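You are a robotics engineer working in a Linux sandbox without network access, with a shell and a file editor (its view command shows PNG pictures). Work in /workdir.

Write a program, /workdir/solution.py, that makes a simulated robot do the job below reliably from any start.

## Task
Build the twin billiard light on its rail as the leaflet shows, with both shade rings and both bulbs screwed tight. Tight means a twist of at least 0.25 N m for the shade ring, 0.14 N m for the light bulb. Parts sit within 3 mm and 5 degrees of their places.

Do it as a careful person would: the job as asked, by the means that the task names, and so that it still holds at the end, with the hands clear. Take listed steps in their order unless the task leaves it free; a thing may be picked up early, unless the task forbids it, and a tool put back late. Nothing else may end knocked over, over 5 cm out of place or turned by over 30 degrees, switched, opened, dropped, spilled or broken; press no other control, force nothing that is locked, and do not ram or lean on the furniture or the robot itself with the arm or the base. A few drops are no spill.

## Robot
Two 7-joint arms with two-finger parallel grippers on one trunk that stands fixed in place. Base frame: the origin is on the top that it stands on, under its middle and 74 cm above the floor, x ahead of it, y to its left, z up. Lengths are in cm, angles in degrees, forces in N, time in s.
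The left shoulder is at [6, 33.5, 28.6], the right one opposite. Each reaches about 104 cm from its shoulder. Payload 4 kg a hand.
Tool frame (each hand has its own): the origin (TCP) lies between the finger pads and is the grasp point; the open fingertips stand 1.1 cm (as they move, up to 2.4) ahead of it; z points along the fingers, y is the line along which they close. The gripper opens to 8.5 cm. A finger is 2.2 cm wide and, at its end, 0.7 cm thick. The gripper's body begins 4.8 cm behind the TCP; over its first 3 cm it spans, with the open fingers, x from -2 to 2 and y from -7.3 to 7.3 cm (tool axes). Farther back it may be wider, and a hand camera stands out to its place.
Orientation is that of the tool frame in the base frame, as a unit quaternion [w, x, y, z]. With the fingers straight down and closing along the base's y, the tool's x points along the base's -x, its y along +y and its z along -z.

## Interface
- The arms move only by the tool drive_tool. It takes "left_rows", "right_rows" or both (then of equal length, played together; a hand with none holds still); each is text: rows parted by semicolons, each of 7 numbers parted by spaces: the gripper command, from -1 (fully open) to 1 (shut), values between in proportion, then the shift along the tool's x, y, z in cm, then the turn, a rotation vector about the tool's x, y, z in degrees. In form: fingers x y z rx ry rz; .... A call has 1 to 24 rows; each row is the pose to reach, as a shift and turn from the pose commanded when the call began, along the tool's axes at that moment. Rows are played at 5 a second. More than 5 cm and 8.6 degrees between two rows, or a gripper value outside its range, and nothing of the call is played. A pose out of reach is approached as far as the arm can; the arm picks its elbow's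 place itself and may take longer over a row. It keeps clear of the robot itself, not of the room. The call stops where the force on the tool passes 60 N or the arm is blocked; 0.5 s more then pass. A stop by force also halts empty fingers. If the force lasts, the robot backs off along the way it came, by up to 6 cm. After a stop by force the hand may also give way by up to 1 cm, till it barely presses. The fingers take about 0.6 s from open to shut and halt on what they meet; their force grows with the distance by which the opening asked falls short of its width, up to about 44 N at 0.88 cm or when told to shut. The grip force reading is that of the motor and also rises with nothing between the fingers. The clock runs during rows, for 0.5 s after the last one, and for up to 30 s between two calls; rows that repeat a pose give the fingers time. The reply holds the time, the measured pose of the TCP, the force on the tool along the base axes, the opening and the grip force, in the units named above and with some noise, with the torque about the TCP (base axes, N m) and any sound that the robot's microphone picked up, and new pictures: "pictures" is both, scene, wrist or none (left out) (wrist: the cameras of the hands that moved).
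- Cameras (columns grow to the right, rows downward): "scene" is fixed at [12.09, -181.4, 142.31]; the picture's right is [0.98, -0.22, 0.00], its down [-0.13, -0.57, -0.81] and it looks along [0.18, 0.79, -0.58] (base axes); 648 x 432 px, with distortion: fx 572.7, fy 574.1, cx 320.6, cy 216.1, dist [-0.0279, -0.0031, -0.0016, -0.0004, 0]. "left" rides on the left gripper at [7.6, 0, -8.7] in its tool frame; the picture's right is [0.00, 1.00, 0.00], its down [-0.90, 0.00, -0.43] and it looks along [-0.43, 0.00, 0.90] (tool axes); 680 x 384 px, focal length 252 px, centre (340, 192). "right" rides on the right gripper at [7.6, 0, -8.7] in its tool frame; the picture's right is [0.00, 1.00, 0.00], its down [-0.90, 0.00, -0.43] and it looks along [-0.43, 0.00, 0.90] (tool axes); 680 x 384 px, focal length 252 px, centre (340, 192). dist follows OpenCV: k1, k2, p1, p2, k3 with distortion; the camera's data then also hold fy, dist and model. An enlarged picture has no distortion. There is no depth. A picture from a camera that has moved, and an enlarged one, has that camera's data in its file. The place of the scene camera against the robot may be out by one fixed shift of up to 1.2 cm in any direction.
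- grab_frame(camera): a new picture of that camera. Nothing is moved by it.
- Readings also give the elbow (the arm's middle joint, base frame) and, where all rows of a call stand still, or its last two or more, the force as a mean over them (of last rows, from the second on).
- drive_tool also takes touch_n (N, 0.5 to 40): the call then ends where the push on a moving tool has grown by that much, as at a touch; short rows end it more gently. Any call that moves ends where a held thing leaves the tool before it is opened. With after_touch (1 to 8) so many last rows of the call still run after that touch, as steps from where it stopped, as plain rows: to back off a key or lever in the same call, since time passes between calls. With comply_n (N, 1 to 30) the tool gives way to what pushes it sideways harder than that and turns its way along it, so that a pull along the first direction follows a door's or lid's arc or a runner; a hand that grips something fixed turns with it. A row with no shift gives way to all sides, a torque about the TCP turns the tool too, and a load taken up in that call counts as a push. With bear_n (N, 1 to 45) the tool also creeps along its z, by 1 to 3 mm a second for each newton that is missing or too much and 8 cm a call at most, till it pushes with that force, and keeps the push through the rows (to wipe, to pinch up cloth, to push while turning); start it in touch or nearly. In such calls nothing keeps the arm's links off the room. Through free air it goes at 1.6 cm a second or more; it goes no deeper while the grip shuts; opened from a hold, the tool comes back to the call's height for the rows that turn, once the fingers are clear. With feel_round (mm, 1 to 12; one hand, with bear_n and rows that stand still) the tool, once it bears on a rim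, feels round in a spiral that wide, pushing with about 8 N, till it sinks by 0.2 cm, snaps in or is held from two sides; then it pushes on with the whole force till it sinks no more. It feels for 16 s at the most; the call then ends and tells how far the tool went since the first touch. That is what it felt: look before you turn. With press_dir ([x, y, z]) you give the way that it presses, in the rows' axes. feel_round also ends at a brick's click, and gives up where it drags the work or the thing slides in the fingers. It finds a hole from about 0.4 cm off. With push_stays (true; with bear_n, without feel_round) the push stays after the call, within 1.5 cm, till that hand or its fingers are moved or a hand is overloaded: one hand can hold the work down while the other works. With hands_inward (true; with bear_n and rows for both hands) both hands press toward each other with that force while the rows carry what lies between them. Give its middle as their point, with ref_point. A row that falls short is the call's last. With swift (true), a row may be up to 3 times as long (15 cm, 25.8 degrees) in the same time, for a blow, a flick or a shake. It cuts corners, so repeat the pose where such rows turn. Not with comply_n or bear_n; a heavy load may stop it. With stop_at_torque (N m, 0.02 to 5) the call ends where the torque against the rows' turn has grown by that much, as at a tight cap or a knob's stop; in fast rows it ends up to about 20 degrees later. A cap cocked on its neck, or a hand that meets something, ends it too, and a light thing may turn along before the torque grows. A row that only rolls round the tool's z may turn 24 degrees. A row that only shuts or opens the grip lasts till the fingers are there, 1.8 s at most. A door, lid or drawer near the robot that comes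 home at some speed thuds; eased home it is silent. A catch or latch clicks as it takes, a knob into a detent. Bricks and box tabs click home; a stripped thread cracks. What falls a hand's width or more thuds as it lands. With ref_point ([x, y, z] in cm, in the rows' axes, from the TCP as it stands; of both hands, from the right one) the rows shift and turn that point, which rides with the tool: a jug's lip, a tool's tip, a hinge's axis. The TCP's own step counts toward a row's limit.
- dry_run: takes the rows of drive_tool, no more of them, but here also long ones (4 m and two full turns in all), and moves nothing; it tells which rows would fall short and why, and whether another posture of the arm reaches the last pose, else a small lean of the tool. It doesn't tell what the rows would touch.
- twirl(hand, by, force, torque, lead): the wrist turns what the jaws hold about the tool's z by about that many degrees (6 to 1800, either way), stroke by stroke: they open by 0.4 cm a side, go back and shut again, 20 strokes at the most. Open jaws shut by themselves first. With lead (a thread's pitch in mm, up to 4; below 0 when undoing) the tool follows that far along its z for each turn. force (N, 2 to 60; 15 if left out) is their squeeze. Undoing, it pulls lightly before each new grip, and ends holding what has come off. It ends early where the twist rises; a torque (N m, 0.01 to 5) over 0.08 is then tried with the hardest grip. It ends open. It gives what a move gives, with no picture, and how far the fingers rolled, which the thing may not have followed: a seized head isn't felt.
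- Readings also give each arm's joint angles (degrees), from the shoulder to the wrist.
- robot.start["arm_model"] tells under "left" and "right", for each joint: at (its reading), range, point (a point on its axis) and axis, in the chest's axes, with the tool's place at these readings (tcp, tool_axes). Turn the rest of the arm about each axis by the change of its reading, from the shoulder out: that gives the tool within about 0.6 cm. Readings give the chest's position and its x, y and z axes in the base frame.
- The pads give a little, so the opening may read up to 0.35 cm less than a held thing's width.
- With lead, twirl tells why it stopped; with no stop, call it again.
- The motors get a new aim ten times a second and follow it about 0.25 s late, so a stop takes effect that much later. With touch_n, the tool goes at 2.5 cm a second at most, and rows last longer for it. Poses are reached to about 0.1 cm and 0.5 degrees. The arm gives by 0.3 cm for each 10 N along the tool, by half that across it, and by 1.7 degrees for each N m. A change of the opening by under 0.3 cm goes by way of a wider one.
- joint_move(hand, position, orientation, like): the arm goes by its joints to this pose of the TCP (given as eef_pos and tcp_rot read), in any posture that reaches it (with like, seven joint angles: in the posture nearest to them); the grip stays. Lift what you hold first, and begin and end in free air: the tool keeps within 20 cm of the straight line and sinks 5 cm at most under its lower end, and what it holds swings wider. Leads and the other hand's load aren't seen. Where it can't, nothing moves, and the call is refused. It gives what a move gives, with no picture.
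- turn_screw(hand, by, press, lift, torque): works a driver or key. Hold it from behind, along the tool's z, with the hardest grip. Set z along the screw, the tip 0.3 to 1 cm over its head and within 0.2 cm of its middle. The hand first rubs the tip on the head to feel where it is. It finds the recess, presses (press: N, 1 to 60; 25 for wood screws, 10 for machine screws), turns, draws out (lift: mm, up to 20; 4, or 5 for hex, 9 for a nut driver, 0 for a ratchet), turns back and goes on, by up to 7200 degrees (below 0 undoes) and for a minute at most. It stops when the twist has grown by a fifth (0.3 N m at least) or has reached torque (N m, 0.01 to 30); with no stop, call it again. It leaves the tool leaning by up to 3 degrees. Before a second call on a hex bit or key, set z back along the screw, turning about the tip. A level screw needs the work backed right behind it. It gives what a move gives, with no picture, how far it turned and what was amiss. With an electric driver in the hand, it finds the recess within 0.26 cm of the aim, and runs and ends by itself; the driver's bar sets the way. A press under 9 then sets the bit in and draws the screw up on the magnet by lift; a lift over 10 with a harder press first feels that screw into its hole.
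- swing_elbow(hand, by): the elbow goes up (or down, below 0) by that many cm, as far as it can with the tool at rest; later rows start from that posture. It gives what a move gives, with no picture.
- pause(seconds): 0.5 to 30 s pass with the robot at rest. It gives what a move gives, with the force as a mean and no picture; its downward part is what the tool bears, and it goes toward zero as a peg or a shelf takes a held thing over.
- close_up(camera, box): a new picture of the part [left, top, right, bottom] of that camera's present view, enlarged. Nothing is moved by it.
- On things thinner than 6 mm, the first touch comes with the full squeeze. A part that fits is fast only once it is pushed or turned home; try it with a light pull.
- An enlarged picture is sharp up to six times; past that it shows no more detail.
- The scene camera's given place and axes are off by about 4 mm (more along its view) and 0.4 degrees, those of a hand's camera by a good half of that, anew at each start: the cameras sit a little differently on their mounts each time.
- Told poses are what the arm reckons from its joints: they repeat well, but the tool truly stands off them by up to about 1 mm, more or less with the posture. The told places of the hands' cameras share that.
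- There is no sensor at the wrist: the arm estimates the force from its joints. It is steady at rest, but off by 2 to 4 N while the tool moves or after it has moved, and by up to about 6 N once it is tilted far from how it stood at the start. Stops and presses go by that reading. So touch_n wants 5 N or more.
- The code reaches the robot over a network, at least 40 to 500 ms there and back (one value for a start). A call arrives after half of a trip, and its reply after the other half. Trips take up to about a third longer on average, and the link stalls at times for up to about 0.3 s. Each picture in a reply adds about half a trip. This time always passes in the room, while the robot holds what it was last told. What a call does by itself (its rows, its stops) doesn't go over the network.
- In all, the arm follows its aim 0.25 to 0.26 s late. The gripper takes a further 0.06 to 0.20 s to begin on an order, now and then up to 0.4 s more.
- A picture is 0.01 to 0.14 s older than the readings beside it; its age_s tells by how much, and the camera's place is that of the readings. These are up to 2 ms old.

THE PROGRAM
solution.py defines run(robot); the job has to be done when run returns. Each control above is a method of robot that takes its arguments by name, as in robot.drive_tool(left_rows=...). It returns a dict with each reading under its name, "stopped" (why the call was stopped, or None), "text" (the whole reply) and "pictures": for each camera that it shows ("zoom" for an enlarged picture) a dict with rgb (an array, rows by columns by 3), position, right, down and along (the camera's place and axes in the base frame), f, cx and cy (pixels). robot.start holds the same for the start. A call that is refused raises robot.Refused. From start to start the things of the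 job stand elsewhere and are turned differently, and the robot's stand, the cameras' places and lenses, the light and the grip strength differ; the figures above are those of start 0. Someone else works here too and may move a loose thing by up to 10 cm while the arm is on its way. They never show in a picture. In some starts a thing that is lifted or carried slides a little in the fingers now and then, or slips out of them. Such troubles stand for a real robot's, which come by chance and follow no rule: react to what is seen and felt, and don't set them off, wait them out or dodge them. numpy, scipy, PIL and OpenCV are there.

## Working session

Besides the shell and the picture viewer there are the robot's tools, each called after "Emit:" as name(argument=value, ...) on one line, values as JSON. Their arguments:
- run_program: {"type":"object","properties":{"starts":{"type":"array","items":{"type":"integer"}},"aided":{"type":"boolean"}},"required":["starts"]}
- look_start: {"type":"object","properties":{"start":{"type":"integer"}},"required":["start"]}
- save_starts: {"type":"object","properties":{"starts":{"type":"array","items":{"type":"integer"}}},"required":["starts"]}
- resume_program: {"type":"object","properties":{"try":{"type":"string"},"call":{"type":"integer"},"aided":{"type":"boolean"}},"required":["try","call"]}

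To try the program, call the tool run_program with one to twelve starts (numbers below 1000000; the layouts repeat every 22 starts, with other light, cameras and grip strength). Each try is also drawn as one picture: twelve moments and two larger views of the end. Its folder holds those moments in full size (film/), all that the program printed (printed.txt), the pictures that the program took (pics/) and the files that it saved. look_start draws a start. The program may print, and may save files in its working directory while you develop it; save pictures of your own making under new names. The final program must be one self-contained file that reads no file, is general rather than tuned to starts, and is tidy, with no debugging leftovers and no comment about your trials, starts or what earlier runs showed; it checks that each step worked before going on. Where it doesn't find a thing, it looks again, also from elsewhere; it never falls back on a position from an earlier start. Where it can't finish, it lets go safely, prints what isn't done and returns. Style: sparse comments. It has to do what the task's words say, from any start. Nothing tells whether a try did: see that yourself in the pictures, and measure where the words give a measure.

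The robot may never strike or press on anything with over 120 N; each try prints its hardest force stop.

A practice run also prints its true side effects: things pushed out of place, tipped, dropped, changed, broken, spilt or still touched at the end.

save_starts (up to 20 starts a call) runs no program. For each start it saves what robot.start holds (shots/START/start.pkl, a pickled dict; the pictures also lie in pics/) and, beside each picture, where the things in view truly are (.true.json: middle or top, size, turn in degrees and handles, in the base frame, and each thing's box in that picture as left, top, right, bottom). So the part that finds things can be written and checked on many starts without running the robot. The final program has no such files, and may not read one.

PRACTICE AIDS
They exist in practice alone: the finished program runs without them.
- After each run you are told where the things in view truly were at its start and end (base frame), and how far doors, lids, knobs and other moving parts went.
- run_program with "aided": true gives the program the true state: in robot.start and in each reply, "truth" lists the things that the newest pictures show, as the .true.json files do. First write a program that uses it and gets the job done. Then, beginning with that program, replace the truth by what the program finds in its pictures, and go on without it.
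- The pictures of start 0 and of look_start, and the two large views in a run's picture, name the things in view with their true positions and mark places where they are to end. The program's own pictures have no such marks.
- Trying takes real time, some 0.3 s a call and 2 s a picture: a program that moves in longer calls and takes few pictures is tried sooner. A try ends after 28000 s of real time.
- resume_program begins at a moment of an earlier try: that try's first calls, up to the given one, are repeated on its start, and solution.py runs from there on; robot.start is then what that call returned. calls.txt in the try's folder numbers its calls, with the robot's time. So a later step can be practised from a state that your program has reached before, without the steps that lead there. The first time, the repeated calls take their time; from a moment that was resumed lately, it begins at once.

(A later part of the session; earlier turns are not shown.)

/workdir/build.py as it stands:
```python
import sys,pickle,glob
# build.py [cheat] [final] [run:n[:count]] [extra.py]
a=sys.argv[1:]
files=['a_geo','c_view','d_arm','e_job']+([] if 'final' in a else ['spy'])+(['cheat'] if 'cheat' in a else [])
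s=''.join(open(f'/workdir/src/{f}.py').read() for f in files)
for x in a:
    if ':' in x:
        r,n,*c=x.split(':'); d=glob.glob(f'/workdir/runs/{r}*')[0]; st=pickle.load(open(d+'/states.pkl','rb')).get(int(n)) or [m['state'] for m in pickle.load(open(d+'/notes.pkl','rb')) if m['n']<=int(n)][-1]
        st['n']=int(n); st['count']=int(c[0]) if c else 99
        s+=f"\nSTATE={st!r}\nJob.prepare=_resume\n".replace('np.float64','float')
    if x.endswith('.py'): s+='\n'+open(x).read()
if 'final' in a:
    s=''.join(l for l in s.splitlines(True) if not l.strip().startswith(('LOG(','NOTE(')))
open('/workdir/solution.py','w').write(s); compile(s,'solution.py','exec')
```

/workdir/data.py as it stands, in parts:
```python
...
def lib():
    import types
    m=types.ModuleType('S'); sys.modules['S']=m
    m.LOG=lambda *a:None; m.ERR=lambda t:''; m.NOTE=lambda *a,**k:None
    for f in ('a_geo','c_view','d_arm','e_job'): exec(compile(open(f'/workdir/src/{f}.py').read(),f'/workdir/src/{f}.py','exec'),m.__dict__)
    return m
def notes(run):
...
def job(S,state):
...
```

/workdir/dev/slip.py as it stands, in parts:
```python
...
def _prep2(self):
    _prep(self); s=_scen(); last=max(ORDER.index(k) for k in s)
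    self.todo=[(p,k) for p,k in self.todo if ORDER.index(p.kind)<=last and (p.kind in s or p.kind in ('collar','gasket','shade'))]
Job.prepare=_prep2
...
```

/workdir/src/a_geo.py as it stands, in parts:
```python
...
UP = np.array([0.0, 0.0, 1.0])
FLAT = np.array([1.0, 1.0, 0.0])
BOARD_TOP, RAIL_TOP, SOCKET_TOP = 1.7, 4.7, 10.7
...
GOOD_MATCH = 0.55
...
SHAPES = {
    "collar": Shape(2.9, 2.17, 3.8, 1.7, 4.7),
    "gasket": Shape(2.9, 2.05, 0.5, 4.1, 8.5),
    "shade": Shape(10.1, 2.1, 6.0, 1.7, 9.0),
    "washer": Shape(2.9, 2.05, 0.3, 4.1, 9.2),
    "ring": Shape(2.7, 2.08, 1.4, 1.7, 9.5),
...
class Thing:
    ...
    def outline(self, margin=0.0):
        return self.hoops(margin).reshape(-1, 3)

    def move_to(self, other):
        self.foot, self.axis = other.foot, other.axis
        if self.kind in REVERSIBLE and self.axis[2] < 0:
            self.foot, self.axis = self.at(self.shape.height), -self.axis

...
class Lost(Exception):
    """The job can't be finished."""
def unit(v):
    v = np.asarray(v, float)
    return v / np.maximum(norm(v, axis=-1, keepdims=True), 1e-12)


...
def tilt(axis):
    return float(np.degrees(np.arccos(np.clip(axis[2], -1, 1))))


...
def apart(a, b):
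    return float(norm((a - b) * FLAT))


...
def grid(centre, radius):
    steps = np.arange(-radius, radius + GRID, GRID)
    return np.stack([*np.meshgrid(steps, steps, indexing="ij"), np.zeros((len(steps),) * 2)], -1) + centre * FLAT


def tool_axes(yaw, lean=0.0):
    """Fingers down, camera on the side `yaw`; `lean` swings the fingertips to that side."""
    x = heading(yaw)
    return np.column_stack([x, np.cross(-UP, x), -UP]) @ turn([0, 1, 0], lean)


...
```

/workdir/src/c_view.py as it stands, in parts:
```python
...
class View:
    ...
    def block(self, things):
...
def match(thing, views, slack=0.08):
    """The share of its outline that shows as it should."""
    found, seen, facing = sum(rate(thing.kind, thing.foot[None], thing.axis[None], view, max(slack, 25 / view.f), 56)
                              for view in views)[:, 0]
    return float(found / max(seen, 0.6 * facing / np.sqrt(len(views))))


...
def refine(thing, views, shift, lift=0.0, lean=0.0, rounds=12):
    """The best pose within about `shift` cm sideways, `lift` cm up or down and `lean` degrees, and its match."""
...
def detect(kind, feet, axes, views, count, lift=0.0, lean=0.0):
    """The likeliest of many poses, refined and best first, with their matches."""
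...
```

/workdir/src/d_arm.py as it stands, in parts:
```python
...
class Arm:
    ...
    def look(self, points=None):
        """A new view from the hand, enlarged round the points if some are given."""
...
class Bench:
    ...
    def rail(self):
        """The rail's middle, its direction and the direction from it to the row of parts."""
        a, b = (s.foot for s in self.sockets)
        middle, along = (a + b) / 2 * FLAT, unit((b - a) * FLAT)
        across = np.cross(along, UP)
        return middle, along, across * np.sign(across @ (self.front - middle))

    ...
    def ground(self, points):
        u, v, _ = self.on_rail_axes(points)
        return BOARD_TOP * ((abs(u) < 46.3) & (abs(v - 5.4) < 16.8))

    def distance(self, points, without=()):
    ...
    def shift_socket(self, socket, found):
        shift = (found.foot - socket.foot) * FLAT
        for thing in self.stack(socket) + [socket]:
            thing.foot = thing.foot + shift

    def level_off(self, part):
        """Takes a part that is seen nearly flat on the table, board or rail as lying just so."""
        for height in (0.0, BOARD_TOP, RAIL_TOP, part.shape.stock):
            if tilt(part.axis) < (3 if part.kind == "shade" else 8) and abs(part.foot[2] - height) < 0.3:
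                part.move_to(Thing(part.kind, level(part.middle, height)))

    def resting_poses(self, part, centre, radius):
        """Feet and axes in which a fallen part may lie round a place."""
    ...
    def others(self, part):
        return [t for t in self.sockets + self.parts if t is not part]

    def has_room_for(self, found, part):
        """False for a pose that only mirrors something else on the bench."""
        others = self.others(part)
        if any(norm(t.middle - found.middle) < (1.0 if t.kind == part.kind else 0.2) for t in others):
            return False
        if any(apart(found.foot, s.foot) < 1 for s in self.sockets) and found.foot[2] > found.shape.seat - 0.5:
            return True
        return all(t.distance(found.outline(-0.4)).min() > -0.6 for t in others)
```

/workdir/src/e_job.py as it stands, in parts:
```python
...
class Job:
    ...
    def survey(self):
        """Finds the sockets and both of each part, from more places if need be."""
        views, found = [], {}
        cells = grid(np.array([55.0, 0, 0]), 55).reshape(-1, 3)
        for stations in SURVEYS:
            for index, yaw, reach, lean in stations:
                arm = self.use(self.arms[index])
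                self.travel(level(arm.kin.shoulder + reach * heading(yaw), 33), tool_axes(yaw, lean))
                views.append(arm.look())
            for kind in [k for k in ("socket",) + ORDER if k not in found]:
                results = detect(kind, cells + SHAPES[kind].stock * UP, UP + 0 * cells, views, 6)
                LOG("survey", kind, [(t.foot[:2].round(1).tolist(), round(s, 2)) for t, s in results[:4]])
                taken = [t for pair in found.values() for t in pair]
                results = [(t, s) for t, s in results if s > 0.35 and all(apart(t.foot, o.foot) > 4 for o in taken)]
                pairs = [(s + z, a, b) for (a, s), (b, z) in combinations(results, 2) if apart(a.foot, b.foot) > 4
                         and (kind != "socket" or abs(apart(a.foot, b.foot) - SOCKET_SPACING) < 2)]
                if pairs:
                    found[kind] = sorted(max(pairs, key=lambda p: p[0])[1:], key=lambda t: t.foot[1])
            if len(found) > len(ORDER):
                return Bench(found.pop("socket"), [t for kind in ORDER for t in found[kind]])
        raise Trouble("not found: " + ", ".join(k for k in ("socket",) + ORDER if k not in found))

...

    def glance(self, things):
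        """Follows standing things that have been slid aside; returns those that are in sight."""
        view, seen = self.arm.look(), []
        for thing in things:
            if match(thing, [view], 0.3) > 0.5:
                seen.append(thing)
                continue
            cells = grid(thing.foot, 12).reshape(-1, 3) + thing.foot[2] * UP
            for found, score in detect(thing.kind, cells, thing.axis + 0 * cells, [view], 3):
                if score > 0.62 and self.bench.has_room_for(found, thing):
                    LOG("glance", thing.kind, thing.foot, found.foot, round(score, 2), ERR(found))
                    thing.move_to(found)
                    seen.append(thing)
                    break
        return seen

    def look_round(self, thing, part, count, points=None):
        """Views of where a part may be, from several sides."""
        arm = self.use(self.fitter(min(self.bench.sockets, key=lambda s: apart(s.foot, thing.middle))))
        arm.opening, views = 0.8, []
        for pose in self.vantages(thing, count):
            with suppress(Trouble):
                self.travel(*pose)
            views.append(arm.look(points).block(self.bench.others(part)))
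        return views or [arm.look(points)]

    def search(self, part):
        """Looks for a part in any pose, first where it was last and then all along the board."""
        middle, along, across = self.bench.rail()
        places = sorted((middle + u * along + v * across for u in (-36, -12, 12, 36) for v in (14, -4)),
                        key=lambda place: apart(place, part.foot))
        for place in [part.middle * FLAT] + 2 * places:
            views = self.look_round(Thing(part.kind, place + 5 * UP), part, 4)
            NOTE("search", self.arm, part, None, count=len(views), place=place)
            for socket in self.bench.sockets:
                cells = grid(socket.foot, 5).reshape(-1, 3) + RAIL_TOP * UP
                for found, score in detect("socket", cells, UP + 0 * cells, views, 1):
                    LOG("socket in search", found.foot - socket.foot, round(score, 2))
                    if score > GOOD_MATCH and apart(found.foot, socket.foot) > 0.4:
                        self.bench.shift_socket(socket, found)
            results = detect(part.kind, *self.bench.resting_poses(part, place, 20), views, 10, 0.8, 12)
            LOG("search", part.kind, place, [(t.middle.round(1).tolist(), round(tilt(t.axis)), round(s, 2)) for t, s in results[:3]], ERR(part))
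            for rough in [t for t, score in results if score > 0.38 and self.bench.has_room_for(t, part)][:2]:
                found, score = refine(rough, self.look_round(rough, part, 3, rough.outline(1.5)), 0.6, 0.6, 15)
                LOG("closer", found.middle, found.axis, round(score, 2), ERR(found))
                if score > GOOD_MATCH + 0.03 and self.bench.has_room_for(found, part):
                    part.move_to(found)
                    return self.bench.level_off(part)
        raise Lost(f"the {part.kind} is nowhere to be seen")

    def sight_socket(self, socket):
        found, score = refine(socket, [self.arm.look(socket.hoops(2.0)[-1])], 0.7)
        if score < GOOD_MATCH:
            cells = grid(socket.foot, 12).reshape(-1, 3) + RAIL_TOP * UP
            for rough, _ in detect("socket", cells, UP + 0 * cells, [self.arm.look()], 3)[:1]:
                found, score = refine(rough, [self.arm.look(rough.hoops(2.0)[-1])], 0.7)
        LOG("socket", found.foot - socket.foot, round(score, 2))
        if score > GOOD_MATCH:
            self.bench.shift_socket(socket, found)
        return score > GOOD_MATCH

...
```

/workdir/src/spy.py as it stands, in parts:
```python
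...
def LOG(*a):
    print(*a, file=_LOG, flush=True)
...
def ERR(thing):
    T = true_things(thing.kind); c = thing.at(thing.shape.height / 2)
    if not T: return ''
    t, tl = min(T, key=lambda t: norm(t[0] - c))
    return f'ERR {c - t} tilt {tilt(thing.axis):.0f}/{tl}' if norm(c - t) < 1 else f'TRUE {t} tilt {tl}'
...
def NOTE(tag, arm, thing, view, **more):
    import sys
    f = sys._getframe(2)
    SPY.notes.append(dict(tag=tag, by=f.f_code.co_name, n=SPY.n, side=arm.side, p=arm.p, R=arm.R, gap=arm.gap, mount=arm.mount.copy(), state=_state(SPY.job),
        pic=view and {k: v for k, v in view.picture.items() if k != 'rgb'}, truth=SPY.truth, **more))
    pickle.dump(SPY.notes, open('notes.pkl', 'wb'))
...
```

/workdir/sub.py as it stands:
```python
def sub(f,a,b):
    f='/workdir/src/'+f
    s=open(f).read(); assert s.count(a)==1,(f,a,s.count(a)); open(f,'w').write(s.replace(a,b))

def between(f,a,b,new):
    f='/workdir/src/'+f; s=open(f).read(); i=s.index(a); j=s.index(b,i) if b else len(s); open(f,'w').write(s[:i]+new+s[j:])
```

```bash
cd /workdir && python - <<'E'
from sub import *
f='e_job.py'
between(f,'''    def search(self, part):''','''    def sight_socket''','''    def look_closer(self, rough, part):
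        views = self.look_round(rough, part, 3, rough.outline(4.0 if part.kind == "bulb" else 1.5))
        rivals = detect(part.kind, *self.bench.resting_poses(part, rough.middle, 1.2), views, 2, 0.8, 12)
        results = [refine(t, views, 0.6, 0.6, 15) for t in [rough] + [t for t, _ in rivals]]
        return max(results, key=lambda result: result[1] * self.bench.has_room_for(result[0], part))

    def follow_sockets(self, views):
        for socket in self.bench.sockets:
            for found, score in detect("socket", *standing_poses(socket, 5), views, 1):
                if score > GOOD_MATCH and apart(found.foot, socket.foot) > 0.4:
                    LOG("socket moved", found.foot - socket.foot, round(score, 2))
                    self.bench.shift_socket(socket, found)

    def search(self, part):
        """Looks for a part in any pose, first where it was last and then all along the board."""
        middle, along, across = self.bench.rail()
        places = sorted((middle + u * along + v * across for u in (-36, -12, 12, 36) for v in (14, -4)),
                        key=lambda place: apart(place, part.foot))
        for place in [part.middle * FLAT] + 2 * places:
            views = self.look_round(Thing(part.kind, place + 5 * UP), part, 4)
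            NOTE("search", self.arm, part, None, count=len(views), place=place)
            self.follow_sockets(views)
            results = detect(part.kind, *self.bench.resting_poses(part, place, 20), views, 10, 0.8, 12)
            LOG("search", part.kind, place, [(t.middle.round(1).tolist(), round(tilt(t.axis)), round(s, 2)) for t, s in results[:3]], ERR(part))
            for rough in [t for t, score in results if score > 0.38 and self.bench.has_room_for(t, part)][:2]:
                found, score = self.look_closer(rough, part)
                LOG("closer", found.middle, found.axis, round(score, 2), ERR(found))
                if score > GOOD_MATCH + 0.03 and self.bench.has_room_for(found, part):
                    part.move_to(found)
                    return self.bench.level_off(part)
        raise Lost(f"the {part.kind} is nowhere to be seen")

''')
sub(f,'''            cells = grid(socket.foot, 12).reshape(-1, 3) + RAIL_TOP * UP
            for rough, _ in detect("socket", cells, UP + 0 * cells, [self.arm.look()], 3)[:1]:''','''            for rough, _ in detect("socket", *standing_poses(socket, 12), [self.arm.look()], 3)[:1]:''')
sub(f,'''            cells = grid(thing.foot, 12).reshape(-1, 3) + thing.foot[2] * UP
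            for found, score in detect(thing.kind, cells, thing.axis + 0 * cells, [view], 3):''','''            for found, score in detect(thing.kind, *standing_poses(thing, 12), [view], 3):''')
sub(f,'''        cells = grid(np.array([55.0, 0, 0]), 55).reshape(-1, 3)
''','')
sub(f,'''detect(kind, cells + SHAPES[kind].stock * UP, UP + 0 * cells, views, 6)''','''detect(kind, *standing_poses(Thing(kind, np.array([55, 0, SHAPES[kind].stock])), 55), views, 6)''')
between(f,'''    def glance(self, things):''','''    def look_round''','''    def glance(self, things):
        """Follows standing things that have been slid aside."""
        view = self.arm.look() if things else None
        for thing in [t for t in things if match(t, [view], 0.3) < 0.5]:
            for found, score in detect(thing.kind, *standing_poses(thing, 12), [view], 3):
                if score > 0.62 and self.bench.has_room_for(found, thing):
                    LOG("glance", thing.kind, thing.foot, found.foot, round(score, 2), ERR(found))
                    thing.move_to(found)
                    break

''')
sub('a_geo.py','''def tool_axes(''','''def standing_poses(thing, radius):
    """Feet and axes of a thing that has been slid by up to `radius`."""
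    feet = grid(thing.foot, radius).reshape(-1, 3) + thing.foot[2] * UP
    return feet, thing.axis + 0 * feet


def tool_axes(''')
sub('d_arm.py','''        return all(t.distance(found.outline(-0.4)).min() > -0.6 for t in others)''','''        core = found.outline(-0.4)
        return min(d.min() for d in [core[:, 2] - self.ground(found.middle) / 2] + [t.distance(core) for t in others]) > -0.6''')
E
python - <<'E'
s=open('/workdir/dev/slip.py').read()
s=s.replace("(p.kind in s or p.kind in ('collar','gasket','shade'))","(p.kind in s or 'bulb' in s or p.kind in ('collar','gasket','shade'))")
open('/workdir/dev/slip.py','w').write(s)
E
cat > /tmp/plan.py <<'E'
SEED=200; TIMES=2
PLAN=[('washer','ring')]*4+[('washer','bulb')]*2+[('ring','bulb')]*2+[('bulb',)]*2+[('collar','gasket','shade')]*2
E
python build.py /tmp/plan.py dev/slip.py; rm -rf dev/src_028; cp -r src dev/src_028; python - <<'E'
import sys; sys.path.insert(0,'/workdir')
from data import *
S=lib(); N=notes('026_start6'); M=[n for n in N if n.get('file') and n['n']<=447][-3:]
j=job(S,M[0]['state']); part=j.todo[0][0]; V=[view(S,n).block(j.bench.others(part)) for n in M]
j.look_round=lambda *a:V
t=S.Thing('bulb',np.zeros(3),S.unit([-0.12,0.23,0.97])); t.foot=np.array([24.95,-38.3,3.81])-t.middle
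import time; t0=time.time(); f,s=j.look_closer(t,part); print(f.middle,f.axis,s,time.time()-t0); j.follow_sockets(V)
E
```

```text
[ 24.95 -38.31   3.79] [-0.31 -0.93  0.18] 0.8145407158226505 8.496368169784546
```

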